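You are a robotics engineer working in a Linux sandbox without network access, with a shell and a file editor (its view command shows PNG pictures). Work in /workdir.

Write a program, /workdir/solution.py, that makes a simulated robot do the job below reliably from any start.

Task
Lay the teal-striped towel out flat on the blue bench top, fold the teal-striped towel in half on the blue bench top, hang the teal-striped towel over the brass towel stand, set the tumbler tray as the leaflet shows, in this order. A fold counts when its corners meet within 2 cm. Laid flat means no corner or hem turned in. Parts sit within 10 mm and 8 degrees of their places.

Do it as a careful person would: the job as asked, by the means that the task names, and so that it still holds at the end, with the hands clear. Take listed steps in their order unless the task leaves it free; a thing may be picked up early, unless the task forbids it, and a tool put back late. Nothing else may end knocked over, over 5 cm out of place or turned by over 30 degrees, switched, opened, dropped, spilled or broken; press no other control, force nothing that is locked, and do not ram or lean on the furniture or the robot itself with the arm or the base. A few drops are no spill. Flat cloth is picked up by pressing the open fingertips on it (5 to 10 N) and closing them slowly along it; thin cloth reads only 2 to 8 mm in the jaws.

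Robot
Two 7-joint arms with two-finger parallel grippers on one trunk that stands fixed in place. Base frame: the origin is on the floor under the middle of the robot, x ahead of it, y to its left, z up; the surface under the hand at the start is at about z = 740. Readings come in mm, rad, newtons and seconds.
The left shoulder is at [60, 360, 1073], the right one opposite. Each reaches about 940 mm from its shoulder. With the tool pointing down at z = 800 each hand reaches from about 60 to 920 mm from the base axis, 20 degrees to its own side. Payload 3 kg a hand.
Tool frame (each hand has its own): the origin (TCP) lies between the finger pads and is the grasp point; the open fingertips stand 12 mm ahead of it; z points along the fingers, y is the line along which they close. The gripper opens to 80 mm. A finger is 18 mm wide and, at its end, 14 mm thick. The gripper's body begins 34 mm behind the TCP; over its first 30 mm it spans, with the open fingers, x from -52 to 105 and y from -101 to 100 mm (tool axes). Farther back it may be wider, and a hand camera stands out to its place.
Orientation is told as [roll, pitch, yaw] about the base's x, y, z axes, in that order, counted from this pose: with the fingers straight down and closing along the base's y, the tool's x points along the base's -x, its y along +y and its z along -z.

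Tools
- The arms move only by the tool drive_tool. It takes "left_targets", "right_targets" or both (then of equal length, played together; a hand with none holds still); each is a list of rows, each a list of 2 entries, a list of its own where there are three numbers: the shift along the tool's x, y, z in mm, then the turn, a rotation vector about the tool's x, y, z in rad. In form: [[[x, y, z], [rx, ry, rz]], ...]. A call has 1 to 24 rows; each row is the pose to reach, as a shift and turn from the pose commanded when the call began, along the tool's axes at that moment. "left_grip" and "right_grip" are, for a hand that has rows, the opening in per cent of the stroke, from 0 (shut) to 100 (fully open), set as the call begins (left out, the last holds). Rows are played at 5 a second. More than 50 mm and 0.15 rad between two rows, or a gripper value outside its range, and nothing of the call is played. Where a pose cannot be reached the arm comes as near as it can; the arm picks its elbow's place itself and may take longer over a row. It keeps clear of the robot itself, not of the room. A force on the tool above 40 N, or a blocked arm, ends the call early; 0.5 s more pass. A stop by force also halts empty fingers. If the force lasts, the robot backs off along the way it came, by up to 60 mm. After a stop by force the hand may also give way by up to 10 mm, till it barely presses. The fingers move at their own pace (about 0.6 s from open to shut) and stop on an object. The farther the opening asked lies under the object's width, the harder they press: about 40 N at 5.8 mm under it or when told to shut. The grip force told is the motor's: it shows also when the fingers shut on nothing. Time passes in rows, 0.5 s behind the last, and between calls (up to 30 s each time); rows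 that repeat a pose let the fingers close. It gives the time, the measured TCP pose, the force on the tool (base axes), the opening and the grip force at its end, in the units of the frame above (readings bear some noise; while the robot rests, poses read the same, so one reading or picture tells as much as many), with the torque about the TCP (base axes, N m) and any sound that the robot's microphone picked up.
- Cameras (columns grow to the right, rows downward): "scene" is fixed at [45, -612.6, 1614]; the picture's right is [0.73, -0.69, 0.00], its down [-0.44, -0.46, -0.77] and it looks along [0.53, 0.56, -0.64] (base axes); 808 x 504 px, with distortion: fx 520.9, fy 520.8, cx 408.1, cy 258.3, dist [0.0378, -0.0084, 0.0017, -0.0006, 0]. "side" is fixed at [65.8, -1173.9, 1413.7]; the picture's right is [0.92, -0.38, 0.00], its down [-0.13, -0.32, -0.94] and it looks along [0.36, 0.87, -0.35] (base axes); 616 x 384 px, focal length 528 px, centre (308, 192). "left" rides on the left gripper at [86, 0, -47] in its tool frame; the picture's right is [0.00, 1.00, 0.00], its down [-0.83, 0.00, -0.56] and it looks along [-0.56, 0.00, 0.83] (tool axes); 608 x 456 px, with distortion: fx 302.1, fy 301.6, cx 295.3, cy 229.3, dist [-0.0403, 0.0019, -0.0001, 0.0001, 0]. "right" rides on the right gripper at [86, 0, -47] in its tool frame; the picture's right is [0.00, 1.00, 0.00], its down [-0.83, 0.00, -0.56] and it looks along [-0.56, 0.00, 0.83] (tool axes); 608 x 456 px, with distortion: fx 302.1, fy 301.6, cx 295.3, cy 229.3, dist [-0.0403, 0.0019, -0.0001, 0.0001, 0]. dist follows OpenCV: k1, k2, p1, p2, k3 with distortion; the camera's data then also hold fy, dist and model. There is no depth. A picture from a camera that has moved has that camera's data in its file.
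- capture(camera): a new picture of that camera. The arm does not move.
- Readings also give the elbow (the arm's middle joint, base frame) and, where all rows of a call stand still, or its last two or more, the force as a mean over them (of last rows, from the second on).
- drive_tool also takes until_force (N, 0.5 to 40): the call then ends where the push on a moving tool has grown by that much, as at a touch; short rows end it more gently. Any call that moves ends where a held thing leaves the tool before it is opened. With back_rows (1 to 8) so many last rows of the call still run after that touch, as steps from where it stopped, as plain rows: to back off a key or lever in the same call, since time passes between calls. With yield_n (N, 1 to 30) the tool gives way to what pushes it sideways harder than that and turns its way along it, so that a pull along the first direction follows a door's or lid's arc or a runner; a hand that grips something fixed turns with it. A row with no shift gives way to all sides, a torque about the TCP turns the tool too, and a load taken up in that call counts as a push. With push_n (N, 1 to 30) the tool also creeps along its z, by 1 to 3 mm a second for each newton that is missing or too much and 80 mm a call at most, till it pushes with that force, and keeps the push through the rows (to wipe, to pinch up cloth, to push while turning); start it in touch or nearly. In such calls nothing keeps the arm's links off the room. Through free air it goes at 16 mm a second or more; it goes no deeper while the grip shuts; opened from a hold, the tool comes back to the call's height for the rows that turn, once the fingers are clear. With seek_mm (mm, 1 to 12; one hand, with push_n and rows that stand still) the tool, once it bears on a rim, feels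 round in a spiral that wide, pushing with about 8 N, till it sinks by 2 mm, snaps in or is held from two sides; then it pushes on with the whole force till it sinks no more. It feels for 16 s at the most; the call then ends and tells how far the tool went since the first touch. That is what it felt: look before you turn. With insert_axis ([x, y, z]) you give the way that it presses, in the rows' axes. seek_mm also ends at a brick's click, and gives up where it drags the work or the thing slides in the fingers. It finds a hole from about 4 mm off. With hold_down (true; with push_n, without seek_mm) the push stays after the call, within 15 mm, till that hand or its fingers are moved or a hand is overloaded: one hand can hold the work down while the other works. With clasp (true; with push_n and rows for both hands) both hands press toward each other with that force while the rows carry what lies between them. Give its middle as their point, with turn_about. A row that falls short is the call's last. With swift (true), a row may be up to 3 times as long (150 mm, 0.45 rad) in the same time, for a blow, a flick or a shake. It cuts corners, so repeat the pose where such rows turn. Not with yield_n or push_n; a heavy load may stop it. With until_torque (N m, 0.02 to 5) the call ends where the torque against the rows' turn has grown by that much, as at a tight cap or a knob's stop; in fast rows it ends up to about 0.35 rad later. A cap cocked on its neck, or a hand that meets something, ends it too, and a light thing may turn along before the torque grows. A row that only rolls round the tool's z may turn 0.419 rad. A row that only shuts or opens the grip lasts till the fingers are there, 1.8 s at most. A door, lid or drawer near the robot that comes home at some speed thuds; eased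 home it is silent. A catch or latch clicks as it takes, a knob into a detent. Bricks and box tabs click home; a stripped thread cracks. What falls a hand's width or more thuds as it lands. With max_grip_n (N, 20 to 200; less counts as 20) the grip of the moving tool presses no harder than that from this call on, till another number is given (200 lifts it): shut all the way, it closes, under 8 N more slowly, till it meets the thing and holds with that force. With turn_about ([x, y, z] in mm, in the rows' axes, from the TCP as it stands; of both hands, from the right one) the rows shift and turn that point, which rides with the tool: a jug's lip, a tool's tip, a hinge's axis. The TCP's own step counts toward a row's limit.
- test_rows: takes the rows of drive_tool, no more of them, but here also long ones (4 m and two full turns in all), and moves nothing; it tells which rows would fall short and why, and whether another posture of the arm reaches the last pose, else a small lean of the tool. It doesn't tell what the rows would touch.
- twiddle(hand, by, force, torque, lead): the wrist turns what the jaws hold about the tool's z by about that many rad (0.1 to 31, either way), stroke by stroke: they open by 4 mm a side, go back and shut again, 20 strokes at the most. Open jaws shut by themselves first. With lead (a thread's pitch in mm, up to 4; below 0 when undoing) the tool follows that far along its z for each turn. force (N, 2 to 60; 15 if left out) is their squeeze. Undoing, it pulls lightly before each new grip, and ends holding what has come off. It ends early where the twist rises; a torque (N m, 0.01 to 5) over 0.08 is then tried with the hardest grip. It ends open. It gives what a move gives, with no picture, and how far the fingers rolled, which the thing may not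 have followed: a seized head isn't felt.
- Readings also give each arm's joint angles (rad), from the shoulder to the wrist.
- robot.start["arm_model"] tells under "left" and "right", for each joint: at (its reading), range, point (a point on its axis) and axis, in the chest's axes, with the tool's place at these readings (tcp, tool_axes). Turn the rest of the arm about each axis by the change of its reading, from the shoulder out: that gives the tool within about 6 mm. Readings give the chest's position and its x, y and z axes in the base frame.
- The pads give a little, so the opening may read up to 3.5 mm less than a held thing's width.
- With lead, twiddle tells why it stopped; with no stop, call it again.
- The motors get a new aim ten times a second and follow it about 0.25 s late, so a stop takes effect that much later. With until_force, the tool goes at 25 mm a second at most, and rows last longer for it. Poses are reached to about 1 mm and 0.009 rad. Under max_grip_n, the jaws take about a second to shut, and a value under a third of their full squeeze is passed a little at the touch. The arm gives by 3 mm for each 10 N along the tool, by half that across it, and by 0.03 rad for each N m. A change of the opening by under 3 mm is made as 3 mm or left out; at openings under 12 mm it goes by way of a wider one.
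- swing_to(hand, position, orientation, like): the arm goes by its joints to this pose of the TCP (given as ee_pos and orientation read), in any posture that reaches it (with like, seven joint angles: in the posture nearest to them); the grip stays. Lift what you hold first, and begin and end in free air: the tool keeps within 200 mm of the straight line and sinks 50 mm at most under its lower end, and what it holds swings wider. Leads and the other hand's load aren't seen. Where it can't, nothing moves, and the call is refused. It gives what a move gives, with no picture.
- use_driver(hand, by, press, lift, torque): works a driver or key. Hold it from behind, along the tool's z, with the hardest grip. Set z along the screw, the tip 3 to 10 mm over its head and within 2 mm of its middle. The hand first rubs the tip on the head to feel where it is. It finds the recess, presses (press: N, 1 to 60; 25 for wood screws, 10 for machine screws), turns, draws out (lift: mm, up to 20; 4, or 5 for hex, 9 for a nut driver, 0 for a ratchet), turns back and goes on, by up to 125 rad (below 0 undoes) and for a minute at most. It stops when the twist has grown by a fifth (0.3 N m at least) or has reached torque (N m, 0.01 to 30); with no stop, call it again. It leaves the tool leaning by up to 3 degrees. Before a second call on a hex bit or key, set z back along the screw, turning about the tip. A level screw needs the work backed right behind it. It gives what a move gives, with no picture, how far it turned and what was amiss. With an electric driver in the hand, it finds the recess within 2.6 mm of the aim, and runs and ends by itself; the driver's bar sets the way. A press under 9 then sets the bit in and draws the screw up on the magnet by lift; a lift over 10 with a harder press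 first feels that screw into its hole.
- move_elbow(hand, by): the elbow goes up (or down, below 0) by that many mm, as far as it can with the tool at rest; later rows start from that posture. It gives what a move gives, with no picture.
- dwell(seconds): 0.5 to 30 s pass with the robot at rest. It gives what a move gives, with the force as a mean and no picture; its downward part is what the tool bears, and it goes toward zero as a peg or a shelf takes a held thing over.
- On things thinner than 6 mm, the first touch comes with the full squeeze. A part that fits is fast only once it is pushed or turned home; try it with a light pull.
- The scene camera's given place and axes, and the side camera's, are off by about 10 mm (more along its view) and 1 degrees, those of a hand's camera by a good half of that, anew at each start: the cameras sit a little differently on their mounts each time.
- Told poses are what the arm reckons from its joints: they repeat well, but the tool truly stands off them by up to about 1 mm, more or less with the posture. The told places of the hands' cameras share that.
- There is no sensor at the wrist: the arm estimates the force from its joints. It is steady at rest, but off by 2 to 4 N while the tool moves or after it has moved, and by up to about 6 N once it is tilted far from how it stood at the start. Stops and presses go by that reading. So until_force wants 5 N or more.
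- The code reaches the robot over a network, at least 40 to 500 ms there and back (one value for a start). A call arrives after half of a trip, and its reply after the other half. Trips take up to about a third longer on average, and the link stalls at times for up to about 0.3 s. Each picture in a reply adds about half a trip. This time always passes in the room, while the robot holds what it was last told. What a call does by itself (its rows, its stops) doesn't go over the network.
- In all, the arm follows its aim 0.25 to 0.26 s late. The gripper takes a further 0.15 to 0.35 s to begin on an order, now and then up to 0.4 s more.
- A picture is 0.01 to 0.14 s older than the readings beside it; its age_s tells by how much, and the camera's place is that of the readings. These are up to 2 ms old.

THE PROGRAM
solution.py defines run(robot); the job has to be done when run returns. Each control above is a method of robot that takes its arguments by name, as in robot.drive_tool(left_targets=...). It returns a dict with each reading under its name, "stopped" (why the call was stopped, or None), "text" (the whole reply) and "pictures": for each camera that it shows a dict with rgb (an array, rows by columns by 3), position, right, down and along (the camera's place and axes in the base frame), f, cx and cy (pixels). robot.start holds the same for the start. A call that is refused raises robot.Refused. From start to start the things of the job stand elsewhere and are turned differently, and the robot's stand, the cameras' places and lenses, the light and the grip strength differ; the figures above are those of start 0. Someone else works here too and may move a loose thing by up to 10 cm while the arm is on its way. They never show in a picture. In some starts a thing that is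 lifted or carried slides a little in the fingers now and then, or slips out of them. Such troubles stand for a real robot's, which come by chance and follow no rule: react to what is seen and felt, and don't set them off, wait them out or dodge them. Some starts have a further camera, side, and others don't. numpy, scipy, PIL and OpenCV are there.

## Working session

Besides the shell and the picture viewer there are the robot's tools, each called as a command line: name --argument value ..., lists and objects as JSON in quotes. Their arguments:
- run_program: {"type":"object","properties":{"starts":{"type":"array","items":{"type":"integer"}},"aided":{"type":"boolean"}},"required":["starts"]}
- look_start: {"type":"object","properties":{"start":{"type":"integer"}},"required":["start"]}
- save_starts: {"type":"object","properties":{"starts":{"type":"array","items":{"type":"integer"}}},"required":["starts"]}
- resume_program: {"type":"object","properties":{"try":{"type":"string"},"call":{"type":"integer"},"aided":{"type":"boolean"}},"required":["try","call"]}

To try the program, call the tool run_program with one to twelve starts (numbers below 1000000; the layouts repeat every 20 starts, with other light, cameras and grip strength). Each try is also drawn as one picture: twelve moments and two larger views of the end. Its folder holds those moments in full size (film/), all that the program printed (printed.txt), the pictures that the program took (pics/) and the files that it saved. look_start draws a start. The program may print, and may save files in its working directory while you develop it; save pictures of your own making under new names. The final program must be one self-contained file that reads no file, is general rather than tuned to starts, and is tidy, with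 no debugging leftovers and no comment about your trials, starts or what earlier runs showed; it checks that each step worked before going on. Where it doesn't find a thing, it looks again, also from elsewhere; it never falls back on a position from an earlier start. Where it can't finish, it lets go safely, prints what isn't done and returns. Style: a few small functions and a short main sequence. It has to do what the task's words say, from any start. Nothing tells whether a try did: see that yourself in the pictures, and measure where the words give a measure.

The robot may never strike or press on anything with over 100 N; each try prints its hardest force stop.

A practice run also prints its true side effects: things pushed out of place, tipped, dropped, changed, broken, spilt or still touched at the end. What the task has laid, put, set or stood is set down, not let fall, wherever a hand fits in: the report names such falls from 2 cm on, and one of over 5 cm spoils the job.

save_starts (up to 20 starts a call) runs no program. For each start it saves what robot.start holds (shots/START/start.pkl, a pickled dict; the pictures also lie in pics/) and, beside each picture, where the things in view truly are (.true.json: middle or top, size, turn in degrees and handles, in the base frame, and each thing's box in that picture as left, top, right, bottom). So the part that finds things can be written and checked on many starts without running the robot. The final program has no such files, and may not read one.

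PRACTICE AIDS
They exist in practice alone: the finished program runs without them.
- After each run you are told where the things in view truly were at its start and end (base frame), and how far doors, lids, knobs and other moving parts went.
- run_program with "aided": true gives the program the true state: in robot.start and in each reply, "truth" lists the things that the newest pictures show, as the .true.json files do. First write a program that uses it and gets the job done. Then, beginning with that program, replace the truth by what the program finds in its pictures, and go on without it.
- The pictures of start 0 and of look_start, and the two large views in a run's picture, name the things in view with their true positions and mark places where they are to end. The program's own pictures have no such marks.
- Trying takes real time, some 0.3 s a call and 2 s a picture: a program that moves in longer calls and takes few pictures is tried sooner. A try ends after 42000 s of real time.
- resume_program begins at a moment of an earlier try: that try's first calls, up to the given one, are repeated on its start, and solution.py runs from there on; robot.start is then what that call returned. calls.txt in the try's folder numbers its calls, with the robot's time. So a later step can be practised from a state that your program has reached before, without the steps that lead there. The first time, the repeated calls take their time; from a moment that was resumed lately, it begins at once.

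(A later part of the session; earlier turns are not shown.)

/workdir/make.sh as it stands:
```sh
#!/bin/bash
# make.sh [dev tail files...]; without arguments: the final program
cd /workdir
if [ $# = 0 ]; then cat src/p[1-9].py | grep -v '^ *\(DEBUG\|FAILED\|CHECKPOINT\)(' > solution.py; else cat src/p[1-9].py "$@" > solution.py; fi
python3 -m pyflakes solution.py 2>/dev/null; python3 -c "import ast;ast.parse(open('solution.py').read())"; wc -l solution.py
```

```bash
cd /workdir && sed -n 300,510p src/p4.py; cat src/p5.py
```

```text
    x = max(left.place[0], 340, other[0] + np.sqrt(max(250 ** 2 - (y - other[1]) ** 2, 0)))
    cell.move({"left": [backed_off(cell.pose("left"), 40), hand_pose([x, y], BENCH + 90, -90)]}, step=25)
    pinch(cell, "right", bare_right_corner(cell, other))


def spread(cell, place):
    """Lift the towel by the two ends in the hands, stretch it and lay it down at a place."""
    clear = np.array([backed_off(pose, 60) for pose in cell.poses()])
    aside = min(cell.places["stand"][1] - 150 - clear[0, 1], 0)
    high = np.array([hand_pose([np.clip(x, 380, 680), y + aside], max(z, BENCH + 280), yaw)
                     for x, y, z, _, _, yaw in clear])
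    past_rail = clear + (high - clear) * [0.4, 0.8, 0.4, 0.4, 0.4, 0]
    carry(cell, [clear, past_rail, high, both(place, 100, BENCH + 380, np.clip(held(cell)[1], 250, 390))])
    taut = carry(cell, [both(place, 100, BENCH + 380, 442)], step=5, until_force=10)
    if held(cell)[1] < 340:
        raise Setback("the hands hold too short a piece of the towel")
    path = lay_path(cell, place, held(cell)[1] - 10 * taut - 4)
    carry(cell, path[:1], hold=2)
    carry(cell, path[1:], step=20)


def sweep_off(cell):
    """Let go of an edge that was pinched from its far side, and would stay turned in."""
    poses = cell.poses()
    *brush, up = sweep_path(poses)
    cell.move(split([poses]), max(map(cell.width, HANDS)) + 12, hold=2)
    cell.pinching.clear()
    cell.move(split(brush), step=6)
    cell.move(split([up]), 44)


def end_grasp(place, turn=0):
    return Grasp(end_model(), place, turn, 44)


def fetch(cell):
    """Look for the towel all along the bench, and draw it toward the free part."""
    cell.towel, spots = free_middle(cell), bench_spots(cell)[::11]
    rings = put(ring(10, CLOTH), np.c_[spots, np.zeros(len(spots))])
    for aside in (310, 80, -150):
        view = overview(cell, cell.towel + [40, aside, 0])
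        cloth, striped = (shown([view], material, rings).mean(1) > 0.7 for material in ("cloth", "striped"))
        if np.any(cloth & striped):
            heap = np.median(spots[cloth & striped], 0)
            shift = np.clip(apart(heap, cell.towel), 30, 200) * unit(bearing(cell.towel[:2] - heap))
            starts = sorted((spot for spot in spots[cloth] if apart(spot, heap) < 200), key=lambda spot: -spot @ shift)
            return slide(cell, "left", [(start, start + shift) for start in starts[:36:3]], 0)


def take_any_end(cell, view):
    """Pinch whatever sticks out of the heap; tells with which hand."""
    for place, fit in search([view], end_model(), bench_spots(cell)[::3], range(0, 360, 20), 4):
        hand = "left" if place[1] > 60 else "right"
        if fit > 0.5:
            with suppress(Setback):
                cell.park(OTHER[hand])
                pinch(cell, hand, end_grasp(place, wrap(place[2], MID_YAW[hand], 180) - place[2]))
                return hand
    fetch(cell)
    raise Setback("no end of the towel could be taken")


def take_lowest_corner(cell, hand):
    """Trail the towel from the other hand, and pinch the corner that hung lowest."""
    trail(cell, OTHER[hand])
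    guess = np.array([*(cell.towel[:2] + [0, 110 * SIDE[hand]]), -90 * SIDE[hand]])
    place, fit = locate([peek(cell, hand, guess)], end_model(), guess, 150, 60)
    if fit < 0.5:
        raise Setback("the towel's end does not show")
    pinch_loose(cell, hand, end_grasp(place))


def take_diagonal(cell, view):
    """Get two opposite corners of any heap into the hands. Spread by them, the towel bares a long edge."""
    hand = take_any_end(cell, view)
    take_lowest_corner(cell, OTHER[hand])
    put_down(cell, [hand])
    take_lowest_corner(cell, hand)


def stripe_shown(view, place, side):
    """How many pixels show of the broad stripe that begins near a corner."""
    parts = cv2.connectedComponents((view.maps["teal"] > 0.5).astype(np.uint8))[1]
    pixels = view.pixels(put(patch(side, range(56, 84, 3)), place))
    columns, rows = np.clip(pixels, 0, np.flip(parts.shape) - 1).astype(int).T
    return max((np.sum(parts == part) for part in set(parts[rows, columns]) - {0}), default=0)


def follow_edge(view, place, side):
    """Trace the shade along the long edge that begins at a corner. Gives the share of the edge
    that shows, and roughly the place of the corner at its other end."""
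    along, across = np.arange(80, EDGE_GAP, 3), np.arange(-60, 160, 1.5)
    points = put(patch(side, along, across), place).reshape(len(along), -1, 3)
    light = np.nan_to_num(view.read(view.logs(), points)[..., 2])
    steps = ramp(np.roll(light, -3, 1) - light, 0.015, 0.06) * np.roll(shown([view], "cloth", points), -4, 1)
    sums = np.where(abs(across) < 9, 0, -np.inf)
    for row in steps:
        sums = np.maximum(sums, maximum_filter1d(sums, 3) - 0.15) + row
    bend = side * bearing([EDGE_GAP, across[sums.argmax()]])
    end = place[:2] + (EDGE_GAP - 10) * unit(place[2] + bend)
    return sums.max() / len(along), np.array([*end, place[2] + 1.5 * bend + 180])


def find_long_edge(cell, view):
    """The left and right grasp at a long edge with an open corner, if there is one. The more
    shows of the edge and of its corners' broad stripes, the less lies on top of it."""
    edges, least = [], 0.88 if cell.lifts[-2:] == 2 * ["edge"] else 0.5
    for side, ahead in itertools.product((1, -1), (-90, 90)):
        yaws = ahead + np.arange(-54, 55, 6)
        for place, fit in search([view], corner_model(side, 2.2), bench_spots(cell), yaws, 2):
            share, guess = follow_edge(view, place, side)
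            corner = locate([view], corner_model(-side, 2.2), guess, 50, 36)
            end = locate([view], end_model(), guess, 70, 48)
            square = corner.score > 0.7
            if share > least and fit > 0.55 and (square or end.score > 0.55):
                second = Grasp(tip_model(-side), corner.place, 0) if square else end_grasp(end.place)
                stripes = (fit * stripe_shown(view, place, side)
                           + square * corner.score * stripe_shown(view, corner.place, -side))
                doubt = 1 if square or side * ahead > 0 else 4     # on the robot's side it may be a mere crease
                grasps = [Grasp(tip_model(side), place, 0), second]
                edges.append((stripes * share ** 8 / doubt, grasps[::-np.sign(ahead)]))
    return max(edges, key=lambda edge: edge[0])[1] if edges else None


def untuck(cell, spots, index, size):
    """Stroke the towel inward beside a corner that is turned under, so that it rolls out, and back."""
    inward = unit(cell.towel[2] + bearing(-np.array(CORNERS[index])))
    tip = spots[index ^ 1] + spots[index ^ 2] - spots[index ^ 3] - INSET * np.sqrt(2) * inward
    starts = [tip + (1.5 * size + extra) * inward for extra in (38, 60, 90)]
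    slide(cell, HANDS[index % 2], [(start, start + (2 * size + 25) * inward, start) for start in starts], 0)


def smooth(cell, hand, spot, pull):
    """Draw a corner outward until the ridge behind it is gone, pressing as near it as there is room."""
    shift, along = pull * (1 + 6 / np.linalg.norm(pull)), unit(bearing(pull))
    shift[0] = max(shift[0], cell.front + 15 - spot[0])
    aside = unit(wrap(bearing(pull) + 90, bearing(cell.towel[:2] - spot), 180))
    starts = [spot + off * aside - back * along for off in (0, 25, 50, 80) for back in (0, 15, 30, 60)]
    slide(cell, hand, [(start, start + shift) for start in starts], 0)


def slide_clear(cell, place):
    """Draw the flat towel off what it lies on, as far as the stand allows; tells whether it did."""
    shifts = lattice(range(-20, 21, 5), range(0, 81, 5), [0])
    room = bench_room(cell, place + shifts)
    free = bench_room(cell, place + shifts, set(cell.bodies) - {"stand"}) > 6
    best = np.argmax(np.minimum(room, 6) - 0.05 * np.linalg.norm(shifts, axis=1) + 100 * free)
    needed = bench_room(cell, place[None])[0] < min(-4, room[best] - 12)
    if needed:
        spots = put([[0, along, 0] for along in (215, 190, 160)], place)[:, :2]
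        slide(cell, "left", [(spot, spot + shifts[best, :2]) for spot in spots], 70)
    return needed


def touch_up(cell, spots, blunt):
    """Tells whether an outspread towel lies quite flat and free; if not, mends its worst flaw."""
    cell.towel = np.array([*spots.mean(0), bearing(np.array(CORNERS)[:, 1] @ spots) - 90])
    short = np.linalg.norm(slack(spots), axis=2)
    pulls = slack(spots)[range(4), short.argmax(1)]
    overhang = cell.front + INSET - 2 - spots[:2, 0]
    if overhang.max() > 0:
        worst = overhang.argmax()
        return smooth(cell, HANDS[worst], spots[worst + 2], np.array([overhang[worst] + 12, 0]))
    worst = blunt.argmax()
    if blunt[worst] > BLUNT:
        return untuck(cell, spots, worst, max(blunt[worst], short[worst].max()))
    if short.max() < 10:
        return not slide_clear(cell, cell.towel)
    room = np.linalg.norm(cell.obstacles()[:, None, :2] - spots - pulls, axis=2).min(0)
    merit = short.sum(1) + np.minimum(room, 50) - [0, 0, 5, 5] - 1000 * (short.max(1) < 10)
    worst = merit.argmax()
    return smooth(cell, HANDS[worst % 2], spots[worst], pulls[worst])


def lay_anew(cell, view):
    """Lift the towel and lay it down: an untouched heap by its two near corners, any other by a
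    long edge or, if none shows or that has not helped, by a diagonal."""
    untouched = not cell.lifts and cell.setbacks < 2
    edge = not untouched and cell.lifts[-5:] != 5 * ["edge"] and find_long_edge(cell, view)
    lift = "corners" if untouched else "edge" if edge else "diagonal"
    place, cell.touch_ups = plan_flat(cell, lift), 0
    if untouched:
        take_near_edge(cell, view, cell.towel)
    cell.lifts.append(lift)
    if lift == "diagonal":
        take_diagonal(cell, view)
    for hand, grasp in zip(HANDS, edge or ()):
        pinch_loose(cell, hand, grasp)
    cell.towel = place
    spread(cell, place)
    return sweep_off(cell) if edge else release(cell, -unit(0))


def flat_step(cell):
    """Tells whether the towel lies flat; if not, does the next thing toward that."""
    view = overview(cell, cell.towel)
    places, fits = map(np.array, zip(*(find_corner(view, corner_model, corner, cell.towel) for corner in CORNERS)))
    short = np.linalg.norm(slack(places[:, :2]), axis=2)
    DEBUG(cell, 'flat', np.round(fits, 2).tolist(), short.max(1), places[:, :2].ravel())
    if fits.min() > 0.45 and short.max() < (90 if cell.touch_ups < 6 else 10):
        blunt = np.array([bluntness(view, place, side_of(corner)) for place, corner in zip(places, CORNERS)])
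        DEBUG(cell, 'blunt', blunt)
        edge_turned_under = max(short[0, 2], short[1, 3]) > 30 + 2 * blunt.max()
        corner_stays_under = blunt.max() > BLUNT and cell.touch_ups > 2
        if not (edge_turned_under or corner_stays_under):
            cell.touch_ups += 1
            with suppress(OutOfReach):
                return touch_up(cell, places[:, :2], blunt)
    return lay_anew(cell, view)


# ---------------------------------------------------------------- folding it

# The hands' way as they lift the hem: the shares of their shift and turn, least x, z, the share of their lean.
TURN = [(0, 0.1, 400, 850, 0.7), (0.1, 0.3, 430, 910, 0), (0.6, 0.6, 430, 1170, 0), (1, 1, 430, 1235, 0)]
# The hands' way (x from the lower hem, z) as they lay the towel away from the robot and fold it back.
FOLD = [(-45, 1235), (-40, 1212), (50, 1186), (100, 1146), (280, 980)]
FOLD_BACK = [(215, 930), (115, 860)]
FOLD_END = [(56, 800), (32, 774)]
OVERLAP = np.array([-4, -1, -1.4])         # the upper layer has the longer way round the rail
GIVE_WAY = np.array([6, 20, 45, -18, 0, 0])  # the left hand leans out of the right arm's way


def find_hem(cell):
    """The grasps at the two corners of the flat towel's right hem."""
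    guess = put([[0, -160, 0]], cell.towel)[0]
    view = overview(cell, guess, 420)
    near, far = (find_corner(view, corner_model, corner, guess, 200) for corner in (NEAR_RIGHT, FAR_RIGHT))
    if min(near.score, far.score) < 0.45 or abs(apart(near.place, far.place) - HEM_GAP) > 45:
        raise Setback("the towel's hem was not found")
    yaw = bearing(far.place - near.place)
    cell.towel = np.array([*(near.place + far.place)[:2] / 2 + (HALF_TOWEL[1] - INSET) * unit(yaw + 90), yaw])
    return Grasp(corner_model(-1), near.place, -90, drag=16), Grasp(corner_model(1), far.place, 90)


def hem_shift(cell, near, far):
    """The least slide of the towel that gives both hands room at its hem; None if it needs none."""
    def room(shift):
        left = approach("left", near.place + shift, near.turn)
        right = approach("right", far.place + shift, far.turn, 10)
        return min(cell.clearance("left", [*left, left[-1] + GIVE_WAY], near.opening, ["gripper"]),
                   cell.clearance("right", right, far.opening, ["gripper"]))
    back = np.linspace(0, np.clip(near.place[0] - cell.front - 15, 0, 120), 9)
    shifts = lattice(-back, range(0, 221, 20), [0])
    rooms = np.array([room(shift) for shift in shifts])
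    best = np.argmax(np.minimum(rooms, 25) - 0.02 * np.linalg.norm(shifts, axis=1))
    return shifts[best, :2] if rooms[0] < min(12, rooms[best] - 5) else None


def turn_path(cell, place):
    """Lift the towel by its hem and turn it until the hem faces the robot."""
    start, end = held(cell)[0], np.array([*put([[FOLD[0][0], 0, 0]], place)[0, :2], place[2]])
    leans = cell.poses()[:, 3:5]
    waypoints = []
    for moved, turned, least_x, z, lean in TURN:
        middle = start + (end - start) * [moved, moved, turned]
        middle[0] = max(middle[0], least_x)
        waypoints.append(both(middle, 0, z, HEM_GAP - 12, *leans * lean))
    return waypoints + fold_path(place)[:1]


def fold_path(place, steps=FOLD):
    return [both(place, along, z, HEM_GAP - 5) for along, z in steps]


def plan_fold(cell):
    """The place for the middle of the lower hem, with room to pinch the crease later."""
    def path(place):
        return fold_path(place, FOLD + FOLD_BACK + [(10, BENCH + 30), (220, BENCH + 20)])
    places = lattice(max(cell.front + 30, 280) + np.arange(0, 81, 20),
                     cell.places["stand"][1] - np.array([295, 275, 315, 335]), [0])
    return choose(places, lambda place: path_room(cell, path(place), 66),
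                  lambda place: cell.reaches(split(turn_path(cell, place) + fold_path(place))), "fold the towel")


def hem_corners(views, make_model, hem, span, least):
    """The grasps at the left and right corner of a hem that faces the robot, each from its own view."""
    guesses = put([[INSET, HEM_GAP / 2, hem[2]], [INSET, -HEM_GAP / 2, hem[2]]], hem)
    return [relocate(view, Grasp(make_model(side), guess, 90 * side), span, least)
            for view, side, guess in zip(views, (-1, 1), guesses)]


def spots_of(grasps):
    return np.array([grasp.place[:2] for grasp in grasps])


def hem_place(grasps):
    left, right = spots_of(grasps)
    yaw = bearing(left - right) - 90
    return np.array([*((left + right) / 2 - INSET * unit(yaw)), yaw])


def lay_lower_half(cell):
    """Lay the lower half of the held towel down, anew if its hem is not straight; gives its corners."""
    for _ in range(3):
        hem = plan_fold(cell)
        carry(cell, turn_path(cell, hem), hold=4)
        carry(cell, fold_path(hem), step=42)
        cell.raise_elbow("left")
        carry(cell, fold_path(hem, FOLD_BACK), step=20)
        views = [cell.look(hand) for hand in HANDS]
        with suppress(Setback):
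            lower = hem_corners(views, corner_model, hem, 60, 0.5)
            blunt = [bluntness(view, grasp.place, side) for view, grasp, side in zip(views, lower, (-1, 1))]
            gap = np.linalg.norm(np.subtract(*spots_of(lower)))
            DEBUG(cell, "lower", hem, hem_place(lower), np.array(blunt), gap.round())
            if max(blunt) < BLUNT and abs(gap - HEM_GAP) < 15:
                return lower
    raise Setback("a corner of the hem stays turned in")


def fold_over(cell):
    """Fold the held hem onto the other, whose corners are noted before they get covered."""
    cell.lower_corners = None
    lower = lay_lower_half(cell)
    cell.towel = hem_place(lower)
    carry(cell, fold_path(cell.towel + OVERLAP, FOLD_END), step=15)
    cell.lower_corners = spots_of(lower)
    release(cell, -unit(cell.towel[2]))


def upper_corners(cell):
    """A view of the folded towel, and the grasps at its two upper corners."""
    view = overview(cell, put([[100, 0, 0]], cell.towel)[0], 380 + 40 * (cell.setbacks % 3))
    return view, hem_corners([view, view], upper_model, cell.towel, 120, 0.4)


def refold(cell, upper):
    for hand, grasp in zip(HANDS, upper):
        pinch(cell, hand, grasp._replace(model=corner_model(-SIDE[hand])))
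    fold_over(cell)


def check_fold(cell):
    """Tells whether the corners of the fold meet; if not, folds it anew."""
    upper = upper_corners(cell)[1]
    DEBUG(cell, "fold error", (spots_of(upper) - cell.lower_corners).ravel(), cell.towel)
    if np.linalg.norm(spots_of(upper) - cell.lower_corners, axis=1).max() < 15:
        return True
    return refold(cell, upper)


def fold_step(cell):
    """Tells whether the towel lies folded hem to hem; if not, does the next thing toward that."""
    if cell.lower_corners is not None:
        return check_fold(cell)
    near, far = find_hem(cell)
    shift = hem_shift(cell, near, far)
    if shift is not None:
        spot = put([[0, -110, 0]], cell.towel)[0, :2]
        cell.towel = cell.towel + [*shift, 0]
        return slide(cell, "left", [(spot, spot + shift)], 70)
    pinch(cell, "left", near, (0, 10))
    cell.move({"left": [cell.pose("left") + GIVE_WAY]})
    cell.raise_elbow("left")
    pinch(cell, "right", far, (10, 0, 20))
    return fold_over(cell)


# ---------------------------------------------------------------- hanging it

# The cloth's way over the rail: how far on its near side (-y), z, the turn against the rail and
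# the share of the left hand's lean.
DRAPE = [(140, 1165, 0, 0), (-36, 1165, 5, 0), (-36, 1090, 5, 0), (-16, 1018, 0, 0.15),
         (20, 1006, 0, 0.4), (48, 976, 0, 0.75), (54, 938, 0, 1)]


def drape_path(cell, gap, lean, roll):
    """Poses in which the cloth leaves both hands' fingertips along one line. At a far stand
    the hands lean away from the robot and the right one turns, for reach."""
    stand = cell.places["stand"]
    far, stretch = ramp(stand[0], 560, 710), ramp(apart(stand, SHOULDER["right"]), 900, 955)
    waypoints = []
    for aside, z, turn, share in DRAPE:
        place = put([[-15 * stretch, -aside, stand[2] - 90 + turn]], stand)[0]
        poses = both(place, 0, z, gap, (-lean * share, far * (20 - 10 * share)), (roll, 0))
        poses[1, 5] -= 20 * stretch
        waypoints.append(np.array([backed_off(pose, 20) for pose in poses]))
    return waypoints


def hang_path(cell, lean, roll):
    """Lift the towel by its crease, turn it along the rail, drape it and draw back."""
    start, gap = held(cell)
    drape = drape_path(cell, gap - 4, lean, roll)
    lift = both(start, -30, 950, gap - 2)
    end = np.array([*drape[0][:, :2].mean(0), -90])
    turn = [both(start + (end - start) * [1, moved, turned], -20, z, gap - 4, *drape[0][:, 3:5] * turned)
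            for moved, turned, z in ((0.2, 0.3, 1100), (0.5, 0.65, 1160))]
    return [lift] + turn + drape + [np.array([backed_off(pose, 70) for pose in drape[-1]])]


def lift_to_rail(cell):
    """Bring the held towel across the rail, the right hand leaning no more than its reach calls
    for; gives the rest of the way."""
    rolls = (32, 42, 50, 62, 75) if apart(cell.places["stand"], SHOULDER["right"]) < 985 else (68, 75)
    first = 0
    for path in [hang_path(cell, lean, roll) for roll in rolls for lean in (32, 42, 24)]:
        if cell.reaches(split(path[first:])):
            with suppress(OutOfReach):
                carry(cell, path[first:4], least=5, hold=3)
                carry(cell, path[4:5], step=20, least=5, hold=4)
                return path[5:]
            first = 3
    raise OutOfReach("there is no room to hang the towel")


def hangs(cell):
    """Whether the towel covers the rail and none of it lies on the bench beside the stand."""
    stand = cell.places["stand"]
    view = overview(cell, stand, 560)
    on = lattice(range(-100, 101, 20), (-5, 0, 5), [RAIL + 10])
    off = lattice(range(-120, 121, 20), (-130, -90, 90), [CLOTH])
    DEBUG(cell, "hangs %.2f" % score([view], [("cloth", on, off)], stand))
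    return score([view], [("cloth", on, off)], stand) > 0.7


def crease_ends(view, hem):
    """The grasps at the left and right end of the crease; None if it is so crumpled that the
    towel would hang out of balance."""
    along = TOWEL_LENGTH / 2 - CREASE_INSET
    guesses = put([[along, side * HEM_GAP / 2, hem[2] + 180] for side in (1, -1)], hem)
    ends = [relocate(view, Grasp(crease_model(side), guess, 90 * side, 66, 26, 6.5), 60)
            for side, guess in zip((1, -1), guesses)]
    return ends if min((spots_of(ends) - hem[:2]) @ unit(hem[2])) > along - 18 else None


def hang_step(cell):
    """Take the folded towel by its crease, drape it over the rail and tell whether it hangs there."""
    view, upper = upper_corners(cell)
    cell.towel = hem_place(upper)
    ends = crease_ends(view, cell.towel)
    if not ends:
        refold(cell, upper)
        return persist(cell, fold_step, setbacks=3)
    for hand, grasp in zip(HANDS, ends):
        pinch(cell, hand, grasp)
    *drape, back = lift_to_rail(cell)
    DEBUG(cell, "carried", cell.width("left"), cell.width("right"), cell.pose("right"))
    carry(cell, drape, step=20)
    cell.move(split(drape[-1:]), 40, hold=4)
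    cell.pinching.clear()
    cell.move(split([back]), step=15)
    return hangs(cell)
```

```bash
cd /workdir && ./make.sh && awk 'length>120' solution.py; grep -n "DEBUG\|CHECKPOINT\|FAILED\|open(" solution.py; cp -r src src_ctx17; cp solution.py solution_cand_17.py
```

```text
1803 solution.py
```

run_program --starts '[1600,1601,1602,1603,1604,1605,1606,1607,1608,1609,1610,1611]'

```text
start 1600: the program ran to its end; ended at 857 s after 467 calls; force stops 0; side effects: none; picture: runs/149_start1600/film.png
truly, at the start (base frame, mm): 
truly, at the end (base frame, mm): teal-striped towel middle [511.0, 411.0, 912.0], its own corners [[374.0, 433.0, 855.0], [660.0, 442.0, 866.0], [660.0, 417.0, 854.0], [369.0, 413.0, 845.0]], 13% lying open; blue bench top top [615.0, 20.0, 740.0], turned -90.0 degrees; tumbler tray middle [405.0, -219.0, 744.0], turned -82.0 degrees; round mat middle [411.0, -265.0, 749.0], turned -55.0 degrees; tooth glass middle [401.0, -170.0, 795.0], turned -114.0 degrees; round mat middle [401.0, -172.0, 749.0], turned 117.0 degrees; tooth glass middle [415.0, -262.0, 795.0], turned -64.0 degrees
The job is done.

start 1601: the program ran to its end; ended at 404 s after 318 calls; force stops 0; side effects: none; picture: runs/149_start1601/film.png
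truly, at the start (base frame, mm): 
truly, at the end (base frame, mm): teal-striped towel middle [602.0, 411.0, 913.0], its own corners [[743.0, 431.0, 856.0], [455.0, 425.0, 872.0], [454.0, 421.0, 855.0], [744.0, 424.0, 848.0]], 14% lying open; blue bench top top [715.0, 20.0, 740.0], turned -90.0 degrees; tumbler tray middle [479.0, -163.0, 744.0], turned 85.0 degrees; round mat middle [472.0, -204.0, 751.0], turned 118.0 degrees; tooth glass middle [485.0, -112.0, 795.0], turned -72.0 degrees; round mat middle [484.0, -116.0, 749.0], turned 115.0 degrees; tooth glass middle [477.0, -208.0, 796.0], turned -69.0 degrees
The job is done.

start 1602: the program ran to its end; ended at 425 s after 265 calls; force stops 0; side effects: none; picture: runs/149_start1602/film.png
truly, at the start (base frame, mm): 
truly, at the end (base frame, mm): teal-striped towel middle [560.0, 361.0, 913.0], its own corners [[705.0, 382.0, 858.0], [412.0, 382.0, 867.0], [414.0, 378.0, 853.0], [705.0, 373.0, 849.0]], 14% lying open; blue bench top top [665.0, -30.0, 740.0], turned -90.0 degrees; tumbler tray middle [426.0, -336.0, 744.0], turned 80.0 degrees; round mat middle [415.0, -382.0, 749.0], turned 115.0 degrees; tooth glass middle [434.0, -289.0, 795.0], turned -56.0 degrees; round mat middle [432.0, -288.0, 749.0], turned -57.0 degrees; tooth glass middle [418.0, -382.0, 795.0], turned -49.0 degrees
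The job is done.

start 1603: the program ran to its end; ended at 381 s after 278 calls; force stops 0; side effects: none; picture: runs/149_start1603/film.png
truly, at the start (base frame, mm): teal-striped towel middle [614.0, 87.0, 760.0], its own corners [[484.0, 23.0, 743.0], [598.0, 62.0, 743.0], [721.0, 75.0, 762.0], [536.0, 245.0, 744.0]], 33% lying open; blue bench top top [815.0, 20.0, 740.0], turned -90.0 degrees; tumbler tray middle [548.0, -314.0, 744.0], turned 85.0 degrees; round mat middle [838.0, -199.0, 784.0], turned -18.0 degrees; tooth glass middle [678.0, -288.0, 783.0], turned -87.0 degrees; round mat middle [824.0, -241.0, 784.0], turned -18.0 degrees; tooth glass middle [719.0, -385.0, 783.0], turned -122.0 degrees
truly, at the end (base frame, mm): teal-striped towel middle [697.0, 410.0, 913.0], its own corners [[841.0, 436.0, 860.0], [547.0, 429.0, 878.0], [550.0, 425.0, 856.0], [834.0, 436.0, 852.0]], 14% lying open; blue bench top top [815.0, 20.0, 740.0], turned -90.0 degrees; tumbler tray middle [548.0, -314.0, 744.0], turned 85.0 degrees; round mat middle [543.0, -363.0, 749.0], turned 115.0 degrees; tooth glass middle [553.0, -265.0, 795.0], turned -102.0 degrees; round mat middle [553.0, -267.0, 749.0], turned 117.0 degrees; tooth glass middle [546.0, -358.0, 795.0], turned -122.0 degrees
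The job is done.

start 1604: the program ran to its end; ended at 1313 s after 820 calls; force stops 0; side effects: none; picture: runs/149_start1604/film.png
truly, at the start (base frame, mm): 
truly, at the end (base frame, mm): teal-striped towel middle [548.0, 460.0, 913.0], its own corners [[402.0, 477.0, 853.0], [687.0, 459.0, 851.0], [688.0, 487.0, 862.0], [399.0, 481.0, 874.0]], 13% lying open; blue bench top top [665.0, 70.0, 740.0], turned -90.0 degrees; tumbler tray middle [430.0, -277.0, 744.0], turned 83.0 degrees; round mat middle [425.0, -323.0, 749.0], turned 115.0 degrees; tooth glass middle [434.0, -231.0, 795.0], turned -73.0 degrees; round mat middle [437.0, -231.0, 749.0], turned 115.0 degrees; tooth glass middle [421.0, -323.0, 795.0], turned -118.0 degrees
The job is done.

start 1605: the program ran to its end; ended at 517 s after 299 calls; force stops 0; side effects: none; picture: runs/149_start1605/film.png
truly, at the start (base frame, mm): 
truly, at the end (base frame, mm): teal-striped towel middle [463.0, 261.0, 913.0], its own corners [[604.0, 282.0, 855.0], [312.0, 279.0, 867.0], [314.0, 276.0, 852.0], [606.0, 276.0, 845.0]], 13% lying open; blue bench top top [565.0, -130.0, 740.0], turned -90.0 degrees; tumbler tray middle [319.0, -377.0, 744.0], turned -95.0 degrees; round mat middle [314.0, -424.0, 749.0], turned 130.0 degrees; tooth glass middle [324.0, -330.0, 795.0], turned -65.0 degrees; round mat middle [324.0, -327.0, 749.0], turned 100.0 degrees; tooth glass middle [316.0, -423.0, 795.0], turned -175.0 degrees; coaster rack middle [450.0, -353.0, 757.0], turned -59.0 degrees
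The job is done.

start 1606: the program ran to its end; ended at 444 s after 291 calls; force stops 0; side effects: none; picture: runs/149_start1606/film.png
truly, at the start (base frame, mm): 
truly, at the end (base frame, mm): teal-striped towel middle [465.0, 261.0, 913.0], its own corners [[609.0, 282.0, 856.0], [321.0, 279.0, 856.0], [322.0, 274.0, 845.0], [614.0, 274.0, 848.0]], 14% lying open; blue bench top top [565.0, -130.0, 740.0], turned -90.0 degrees; tumbler tray middle [331.0, -588.0, 744.0], turned 69.0 degrees; round mat middle [315.0, -634.0, 749.0], turned 116.0 degrees; tooth glass middle [349.0, -543.0, 795.0], turned -103.0 degrees; round mat middle [348.0, -545.0, 749.0], turned 116.0 degrees; tooth glass middle [316.0, -628.0, 795.0], turned -69.0 degrees; coaster rack middle [399.0, -347.0, 757.0], turned -108.0 degrees
The job is done.

start 1607: the program ran to its end; ended at 409 s after 285 calls; force stops 0; side effects: none; picture: runs/149_start1607/film.png
truly, at the start (base frame, mm): 
truly, at the end (base frame, mm): teal-striped towel middle [514.0, 361.0, 913.0], its own corners [[656.0, 382.0, 858.0], [368.0, 380.0, 869.0], [365.0, 370.0, 853.0], [660.0, 376.0, 846.0]], 14% lying open; blue bench top top [615.0, -30.0, 740.0], turned -90.0 degrees; tumbler tray middle [391.0, -383.0, 744.0], turned 99.0 degrees; round mat middle [399.0, -429.0, 749.0], turned 117.0 degrees; tooth glass middle [383.0, -336.0, 795.0], turned -97.0 degrees; round mat middle [382.0, -337.0, 749.0], turned -55.0 degrees; tooth glass middle [399.0, -427.0, 795.0], turned -95.0 degrees; coaster rack middle [598.0, -273.0, 757.0], turned -69.0 degrees
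The job is done.

start 1608: the program ran to its end; ended at 951 s after 641 calls; force stops 0; side effects: none; picture: runs/149_start1608/film.png
truly, at the start (base frame, mm): 
truly, at the end (base frame, mm): teal-striped towel middle [459.0, 361.0, 913.0], its own corners [[315.0, 381.0, 849.0], [606.0, 367.0, 857.0], [609.0, 385.0, 872.0], [320.0, 385.0, 859.0]], 14% lying open; blue bench top top [565.0, -30.0, 740.0], turned -90.0 degrees; tumbler tray middle [332.0, -440.0, 744.0], turned -107.0 degrees; round mat middle [320.0, -487.0, 749.0], turned 115.0 degrees; tooth glass middle [349.0, -393.0, 795.0], turned -75.0 degrees; round mat middle [347.0, -397.0, 749.0], turned 102.0 degrees; tooth glass middle [322.0, -482.0, 795.0], turned -102.0 degrees; coaster rack middle [528.0, -285.0, 757.0], turned -121.0 degrees
The job is done.

start 1609: the program ran to its end; ended at 2166 s after 1397 calls; force stops 1, the hardest at 65 N; side effects: none; picture: runs/149_start1609/film.png
truly, at the start (base frame, mm): 
truly, at the end (base frame, mm): 
Not done: set the tumbler tray (an arm did not reach its pose).

start 1610: the program ran to its end; ended at 369 s after 263 calls; force stops 0; side effects: none; picture: runs/149_start1610/film.png
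truly, at the start (base frame, mm): 
truly, at the end (base frame, mm): teal-striped towel middle [461.0, 261.0, 913.0], its own corners [[605.0, 280.0, 863.0], [318.0, 279.0, 861.0], [315.0, 275.0, 847.0], [609.0, 274.0, 853.0]], 13% lying open; blue bench top top [565.0, -130.0, 740.0], turned -90.0 degrees; tumbler tray middle [309.0, -570.0, 744.0], turned 106.0 degrees; round mat middle [321.0, -616.0, 749.0], turned 115.0 degrees; tooth glass middle [298.0, -523.0, 795.0], turned -94.0 degrees; round mat middle [297.0, -527.0, 749.0], turned 116.0 degrees; tooth glass middle [321.0, -612.0, 795.0], turned -47.0 degrees; coaster rack middle [531.0, -369.0, 757.0], turned -86.0 degrees
The job is done.

start 1611: the program ran to its end; ended at 468 s after 309 calls; force stops 0; side effects: none; picture: runs/149_start1611/film.png
truly, at the start (base frame, mm): 
truly, at the end (base frame, mm): teal-striped towel middle [452.0, 461.0, 913.0], its own corners [[598.0, 482.0, 861.0], [307.0, 478.0, 864.0], [307.0, 473.0, 848.0], [601.0, 475.0, 852.0]], 13% lying open; blue bench top top [565.0, 70.0, 740.0], turned -90.0 degrees; tumbler tray middle [305.0, -231.0, 744.0], turned 88.0 degrees; round mat middle [306.0, -278.0, 749.0], turned 116.0 degrees; tooth glass middle [309.0, -184.0, 795.0], turned -86.0 degrees; round mat middle [309.0, -186.0, 749.0], turned 117.0 degrees; tooth glass middle [305.0, -279.0, 795.0], turned -179.0 degrees
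The job is done.
```

```bash
cd /workdir; cmp solution.py solution_cand_17.py; ls runs | tail -3; ls runs/149_start1609; head -5 runs/149_start1609/calls.txt | cut -c1-250; grep -n "dwell" runs/149_start1609/calls.txt | cut -c1-120; ls runs/149_start1609/pics | wc -l; for r in runs/149_*; do echo $r $(grep -c dwell $r/calls.txt); done
```

```text
149_start1609
149_start1610
149_start1611
calls.txt
film
film.png
pics
printed.txt
solution.py
1 0.2 s capture
2 0.4 s capture
3 2.2 s drive_tool
4 2.3 s capture
5 2.6 s capture
91:91 144.0 s dwell
367:367 610.4 s dwell
408:408 679.7 s dwell
441:441 734.1 s dwell
473:473 790.2 s dwell
479:479 802.3 s dwell
693:693 1155.8 s dwell
860:860 1317.7 s dwell
886:886 1362.6 s dwell
993:993 1545.4 s dwell
1024:1024 1601.0 s dwell
1243:1243 1950.0 s dwell
1298:1298 2032.3 s dwell
1317:1317 2057.2 s dwell
1336:1336 2082.8 s dwell
1355:1355 2108.7 s dwell
1374:1374 2134.7 s dwell
1393:1393 2160.2 s dwell
1396:1396 2165.8 s dwell
294
runs/149_start1600 1
runs/149_start1601 0
runs/149_start1602 0
runs/149_start1603 0
runs/149_start1604 1
runs/149_start1605 0
runs/149_start1606 0
runs/149_start1607 0
runs/149_start1608 7
runs/149_start1609 19
runs/149_start1610 0
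runs/149_start1611 0
```

View /workdir/runs/149_start1609/film.png

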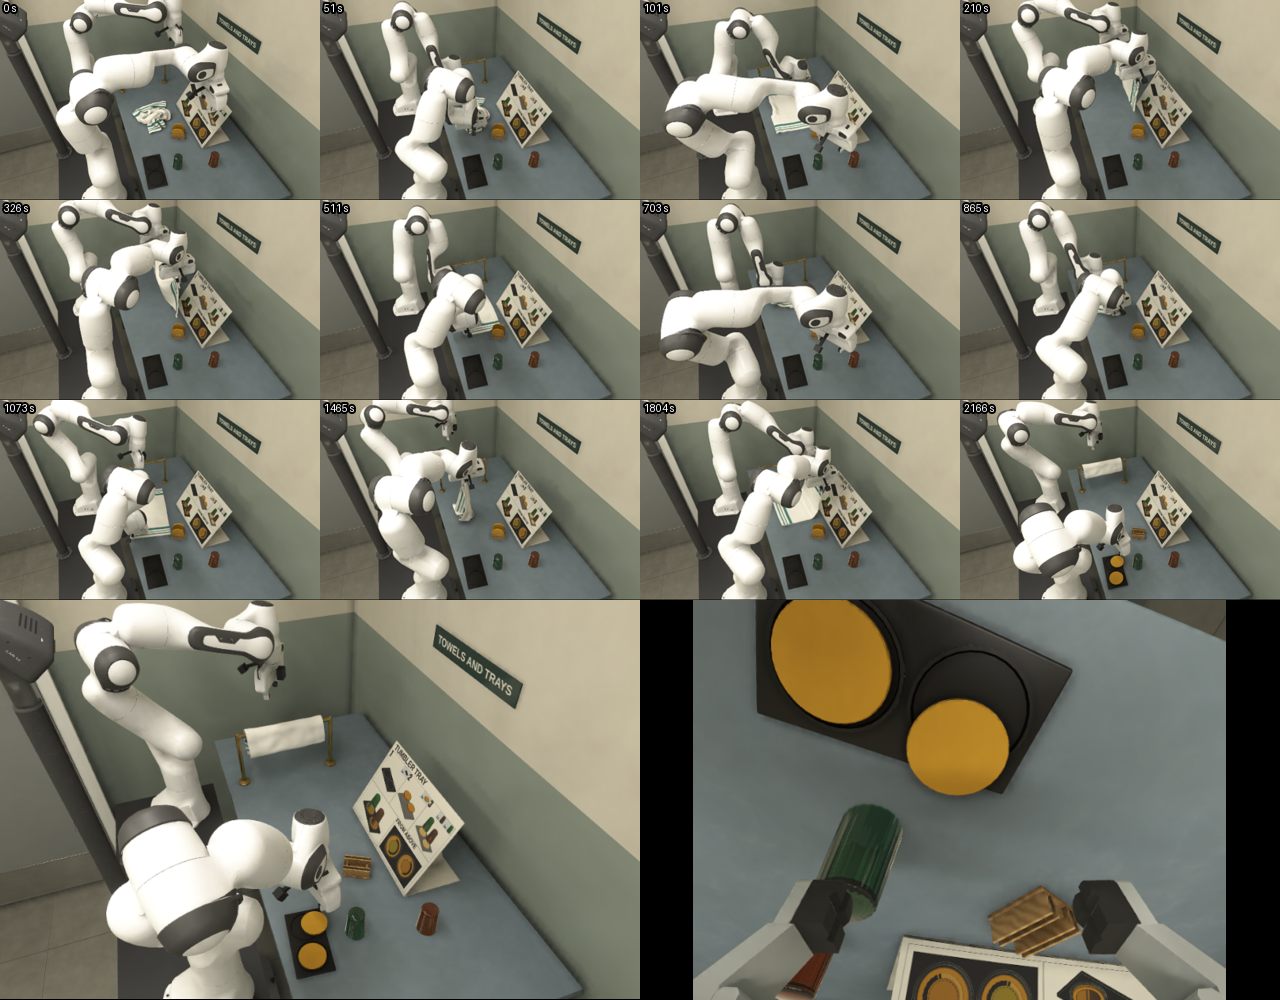

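```bash
cd /workdir && sed -n '1225,1400p' runs/149_start1609/calls.txt | awk '{printf "%s %s %s | ", $1,$2,$4} NR%6==0{print ""}'; echo; cat tmp/pt.py; cat src/t_rec.py src/t_job.py; ls runs/149_start1609/pics | tail -40 | tr '\n' ' '
```

```text
1225 1924.7 capture | 1226 1925.3 test_rows | 1227 1929.6 drive_tool | 1228 1929.8 test_rows | 1229 1929.9 capture | 1230 1930.2 test_rows | 
1231 1931.3 drive_tool | 1232 1931.5 test_rows | 1233 1931.6 capture | 1234 1932.8 drive_tool | 1235 1936.3 drive_tool | 1236 1938.6 drive_tool | 
1237 1940.5 drive_tool | 1238 1940.8 test_rows | 1239 1944.3 drive_tool | 1240 1944.4 test_rows | 1241 1945.5 drive_tool | 1242 1947.4 drive_tool | 
1243 1950.0 dwell | 1244 1951.5 drive_tool | 1245 1953.0 drive_tool | 1246 1953.2 test_rows | 1247 1957.1 drive_tool | 1248 1957.3 capture | 
1249 1957.8 test_rows | 1250 1958.9 drive_tool | 1251 1959.0 capture | 1252 1959.4 test_rows | 1253 1960.3 drive_tool | 1254 1963.0 swing_to | 
1255 1963.3 test_rows | 1256 1967.5 drive_tool | 1257 1967.7 test_rows | 1258 1969.5 drive_tool | 1259 1972.3 drive_tool | 1260 1973.4 drive_tool | 
1261 1978.1 drive_tool | 1262 1979.2 drive_tool | 1263 1979.4 test_rows | 1264 1982.5 drive_tool | 1265 1985.5 drive_tool | 1266 1985.7 capture | 
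1267 1986.2 test_rows | 1268 1987.3 drive_tool | 1269 1987.5 capture | 1270 1987.8 test_rows | 1271 1988.7 drive_tool | 1272 1992.1 swing_to | 
1273 1992.4 test_rows | 1274 1996.7 drive_tool | 1275 1996.9 test_rows | 1276 1997.9 drive_tool | 1277 2000.8 drive_tool | 1278 2001.9 drive_tool | 
1279 2006.6 drive_tool | 1280 2007.6 drive_tool | 1281 2007.9 test_rows | 1282 2011.9 drive_tool | 1283 2015.8 drive_tool | 1284 2016.0 capture | 
1285 2016.6 test_rows | 1286 2017.6 drive_tool | 1287 2017.8 capture | 1288 2018.2 test_rows | 1289 2020.5 drive_tool | 1290 2020.6 test_rows | 
1291 2020.8 test_rows | 1292 2022.3 drive_tool | 1293 2024.6 swing_to | 1294 2024.8 test_rows | 1295 2027.5 drive_tool | 1296 2027.6 capture | 
1297 2029.6 drive_tool | 1298 2032.3 dwell | 1299 2033.6 drive_tool | 1300 2035.2 drive_tool | 1301 2035.5 test_rows | 1302 2039.3 drive_tool | 
1303 2039.5 capture | 1304 2040.0 test_rows | 1305 2041.1 drive_tool | 1306 2041.3 capture | 1307 2041.7 test_rows | 1308 2045.1 drive_tool | 
1309 2045.3 test_rows | 1310 2045.5 test_rows | 1311 2047.0 drive_tool | 1312 2049.7 swing_to | 1313 2049.9 test_rows | 1314 2052.2 drive_tool | 
1315 2052.4 capture | 1316 2054.6 drive_tool | 1317 2057.2 dwell | 1318 2058.5 drive_tool | 1319 2060.1 drive_tool | 1320 2060.3 test_rows | 
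1321 2063.8 drive_tool | 1322 2064.0 capture | 1323 2064.5 test_rows | 1324 2066.8 drive_tool | 1325 2067.2 capture | 1326 2067.5 test_rows | 
1327 2070.6 drive_tool | 1328 2070.8 test_rows | 1329 2070.9 test_rows | 1330 2072.4 drive_tool | 1331 2075.3 swing_to | 1332 2075.5 test_rows | 
1333 2077.9 drive_tool | 1334 2078.1 capture | 1335 2080.2 drive_tool | 1336 2082.8 dwell | 1337 2084.1 drive_tool | 1338 2085.7 drive_tool | 
1339 2086.0 test_rows | 1340 2089.8 drive_tool | 1341 2090.0 capture | 1342 2090.6 test_rows | 1343 2092.4 drive_tool | 1344 2092.6 capture | 
1345 2093.0 test_rows | 1346 2096.9 drive_tool | 1347 2097.1 test_rows | 1348 2097.2 test_rows | 1349 2098.7 drive_tool | 1350 2101.5 swing_to | 
1351 2101.7 test_rows | 1352 2104.0 drive_tool | 1353 2104.2 capture | 1354 2106.0 drive_tool | 1355 2108.7 dwell | 1356 2109.9 drive_tool | 
1357 2111.7 drive_tool | 1358 2111.9 test_rows | 1359 2115.8 drive_tool | 1360 2115.9 capture | 1361 2116.4 test_rows | 1362 2117.5 drive_tool | 
1363 2117.7 capture | 1364 2118.0 test_rows | 1365 2121.9 drive_tool | 1366 2122.1 test_rows | 1367 2122.2 test_rows | 1368 2123.7 drive_tool | 
1369 2126.4 swing_to | 1370 2126.6 test_rows | 1371 2129.8 drive_tool | 1372 2130.0 capture | 1373 2132.1 drive_tool | 1374 2134.7 dwell | 
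1375 2136.2 drive_tool | 1376 2138.5 drive_tool | 1377 2138.7 test_rows | 1378 2141.9 drive_tool | 1379 2142.1 capture | 1380 2142.7 test_rows | 
1381 2144.5 drive_tool | 1382 2144.7 capture | 1383 2145.0 test_rows | 1384 2148.1 drive_tool | 1385 2148.2 test_rows | 1386 2148.4 test_rows | 
1387 2149.9 drive_tool | 1388 2152.7 swing_to | 1389 2152.9 test_rows | 1390 2155.5 drive_tool | 1391 2155.7 capture | 1392 2157.6 drive_tool | 
1393 2160.2 dwell | 1394 2161.5 drive_tool | 1395 2163.1 drive_tool | 1396 2165.8 dwell | 
# pt.py scale cols run:t,t,t  -> pictures nearest these times (t+ = next one)
exec(open('/workdir/tmp/rv.py').read())
sc,cols=float(sys.argv[1]),int(sys.argv[2]); ims=[]
for a in sys.argv[3:]:
    r,ts=a.split(':')
    for t in ts.split(','):
        fs=sorted((f for f in glob.glob(f'/workdir/runs/{r}/pics/*.png')),key=lambda f:int(os.path.basename(f).split('_')[0]))
        n=at(r,float(t.rstrip('+-'))); i=[int(os.path.basename(f).split('_')[0]) for f in fs].index(n)+t.count('+')-t.count('-')
        im=cv2.resize(cv2.imread(fs[i]),(608,456)); cv2.putText(im,r[-4:]+':'+t+' '+os.path.basename(fs[i])[:-4],(5,22),0,.7,(0,0,255),2); ims.append(cv2.resize(im,None,fx=sc,fy=sc,interpolation=cv2.INTER_AREA))
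tile(ims,cols)
for n in 'plan_flat pinch slide trail spread put_down lay_down untuck smooth take_any_end take_near_edge hem_shift plan_fold'.split(): traced(n)
def _run(robot):
    cell = Cell(robot); LIMIT[0] = 700
    persist(cell, survey); CHECKPOINT(cell, 'survey')
    cell.lifts = ['corners']
    try: persist(cell, flat_step, tries=20); tell(cell, 'FLAT', cell.lifts); CHECKPOINT(cell, 'flat')
    except Exception as e: print(repr(e), cell.lifts)
for n in 'plan_flat pinch slide trail spread put_down lay_down untuck smooth take_any_end take_near_edge hem_shift plan_fold pick_up set_down lay_mat stand_up'.split(): traced(n)
_set_tray = set_tray
def set_tray(cell):
    tell(cell, 'towel done', cell.lifts, cell.setbacks); _set_tray(cell); tell(cell, 'tray done', cell.setbacks)
695_left.json 695_left.png 709_left.json 709_left.png 722_left.json 722_left.png 727_left.json 727_left.png 736_left.json 736_left.png 746_right.json 746_right.png 764_left.json 764_left.png 778_left.json 778_left.png 791_left.json 791_left.png 804_left.json 804_left.png 821_left.json 821_left.png 893_left.json 893_left.png 898_left.json 898_left.png 908_left.json 908_left.png 912_left.json 912_left.png 920_right.json 920_right.png 934_left.json 934_left.png 960_left.json 960_left.png 975_left.json 975_left.png 989_left.json 989_left.png 
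```

```bash
cd /workdir && cat tmp/sv.py; cat tmp/chk.py; nproc; uptime
```

```text
# sv.py run... : rebuild survey.pkl from a run's first eight pictures
exec(open('/workdir/tmp/rv.py').read())
for run in sys.argv[1:]:
    run=os.path.basename(run.rstrip('/'))
    fs=[f for f in sorted(glob.glob(f'/workdir/runs/{run}/pics/*.png')) if not os.path.basename(f).startswith('000')][:8]
    ps=[pic(f) for f in fs]
    class R: start={}
    class C(Cell):
        i=-1
        def move(s,*a,**k): pass
        def picture(s,h): s.i+=1; return ps[s.i]
        def pose(s,h): return pose_of(ps[s.i])
    c=C(R); survey(c)
    pickle.dump(dict(mounts=c.mounts,tints=c.tints,places=c.places,bodies=c.bodies,front=c.front,towel=c.towel,shapes=c.shapes),open(f'/workdir/runs/{run}/survey.pkl','wb'))
    print(run,c.front,c.places['stand'])
# chk.py pattern : flat and folded state of runs without a log -> tmp/s.png (flat), tmp/s2.png (fold)
exec(open('/workdir/tmp/rv.py').read())
flat_ims,fold_ims=[],[]
for r in sorted(glob.glob(f'/workdir/runs/{sys.argv[1]}')):
    run=os.path.basename(r); d=st(run)
    fs=[f for f in sorted(glob.glob(r+'/pics/*t.png'),key=lambda f:int(os.path.basename(f).split('_')[0])) if not os.path.basename(f).startswith('000')][8:]
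    info=[(int(os.path.basename(f).split('_')[0]),f[:-4].split('_')[-1],pose_of(pic(f))) for f in fs]
    pairs=[i for i in range(len(info)-1) if info[i][1]=='left' and info[i+1][1]=='right' and info[i+1][0]<=info[i][0]+3 and abs(info[i][2][2]-860)<25 and abs(info[i+1][2][2]-860)<25]
    if not pairs: print(run,'no pair'); continue
    i=pairs[-1]
    over=[k for k in range(len(info)) if info[k][1]=='left' and info[k][2][2]>1000 and info[k][2][5]>-40]
    tw=np.array([max(d['front']+190,380),d['places']['stand'][1]-310,0])
    for k in [k for k in over if k<i][::-1]:
        if info[k][2][2]<1115: continue
        v=view(run,info[k][0],0)
        places,fits=map(np.array,zip(*(find_corner(v,corner_model,c,tw) for c in CORNERS)))
        short=np.linalg.norm(slack(places[:,:2]),axis=2).max()
        blunt=max(bluntness(v,p,side_of(c)) for p,c in zip(places,CORNERS)); break
    im,_=ortho(v,places[:,:2].mean(0),200,310,1.25); cv2.putText(im,'%s %d'%(run[-4:],info[k][0]),(5,18),0,.6,(0,0,255),2); flat_ims.append(im)
    L,R=info[i][2],info[i+1][2]; hem=np.array([*((L[:2]+R[:2])/2-[115,0]),0])
    lower=hem_corners([view(run,info[i][0],4),view(run,info[i+1][0],4)],corner_model,hem,60,.5)
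    v=view(run,info[[k for k in over if k>i][0]][0],0)
    upper=None
    for k2 in [k for k in over if k>i][:4]:
        v=view(run,info[k2][0],0)
        try: upper=hem_corners([v,v],upper_model,hem_place(lower),120,.4); break
        except Setback: print('   no hem in',info[k2][0])
    if upper is None: continue
    err=np.linalg.norm(spots_of(upper)-spots_of(lower),axis=1)
    im,_=ortho(v,put([[110,0,0]],hem_place(lower))[0],160,200,0.8); cv2.putText(im,run[-4:],(5,18),0,.6,(0,0,255),2); fold_ims.append(im)
    print(run,'flat: short %.0f blunt %.0f'%(short,blunt),'folds',len(pairs),'corner gaps',err.round(),(spots_of(upper)-spots_of(lower)).ravel().round())
tile(flat_ims,3); tile(fold_ims,3,'/workdir/tmp/s2.png')
2
 01:31:35 up 1 day,  4:27,  0 users,  load average: 0.00, 0.01, 0.00
```

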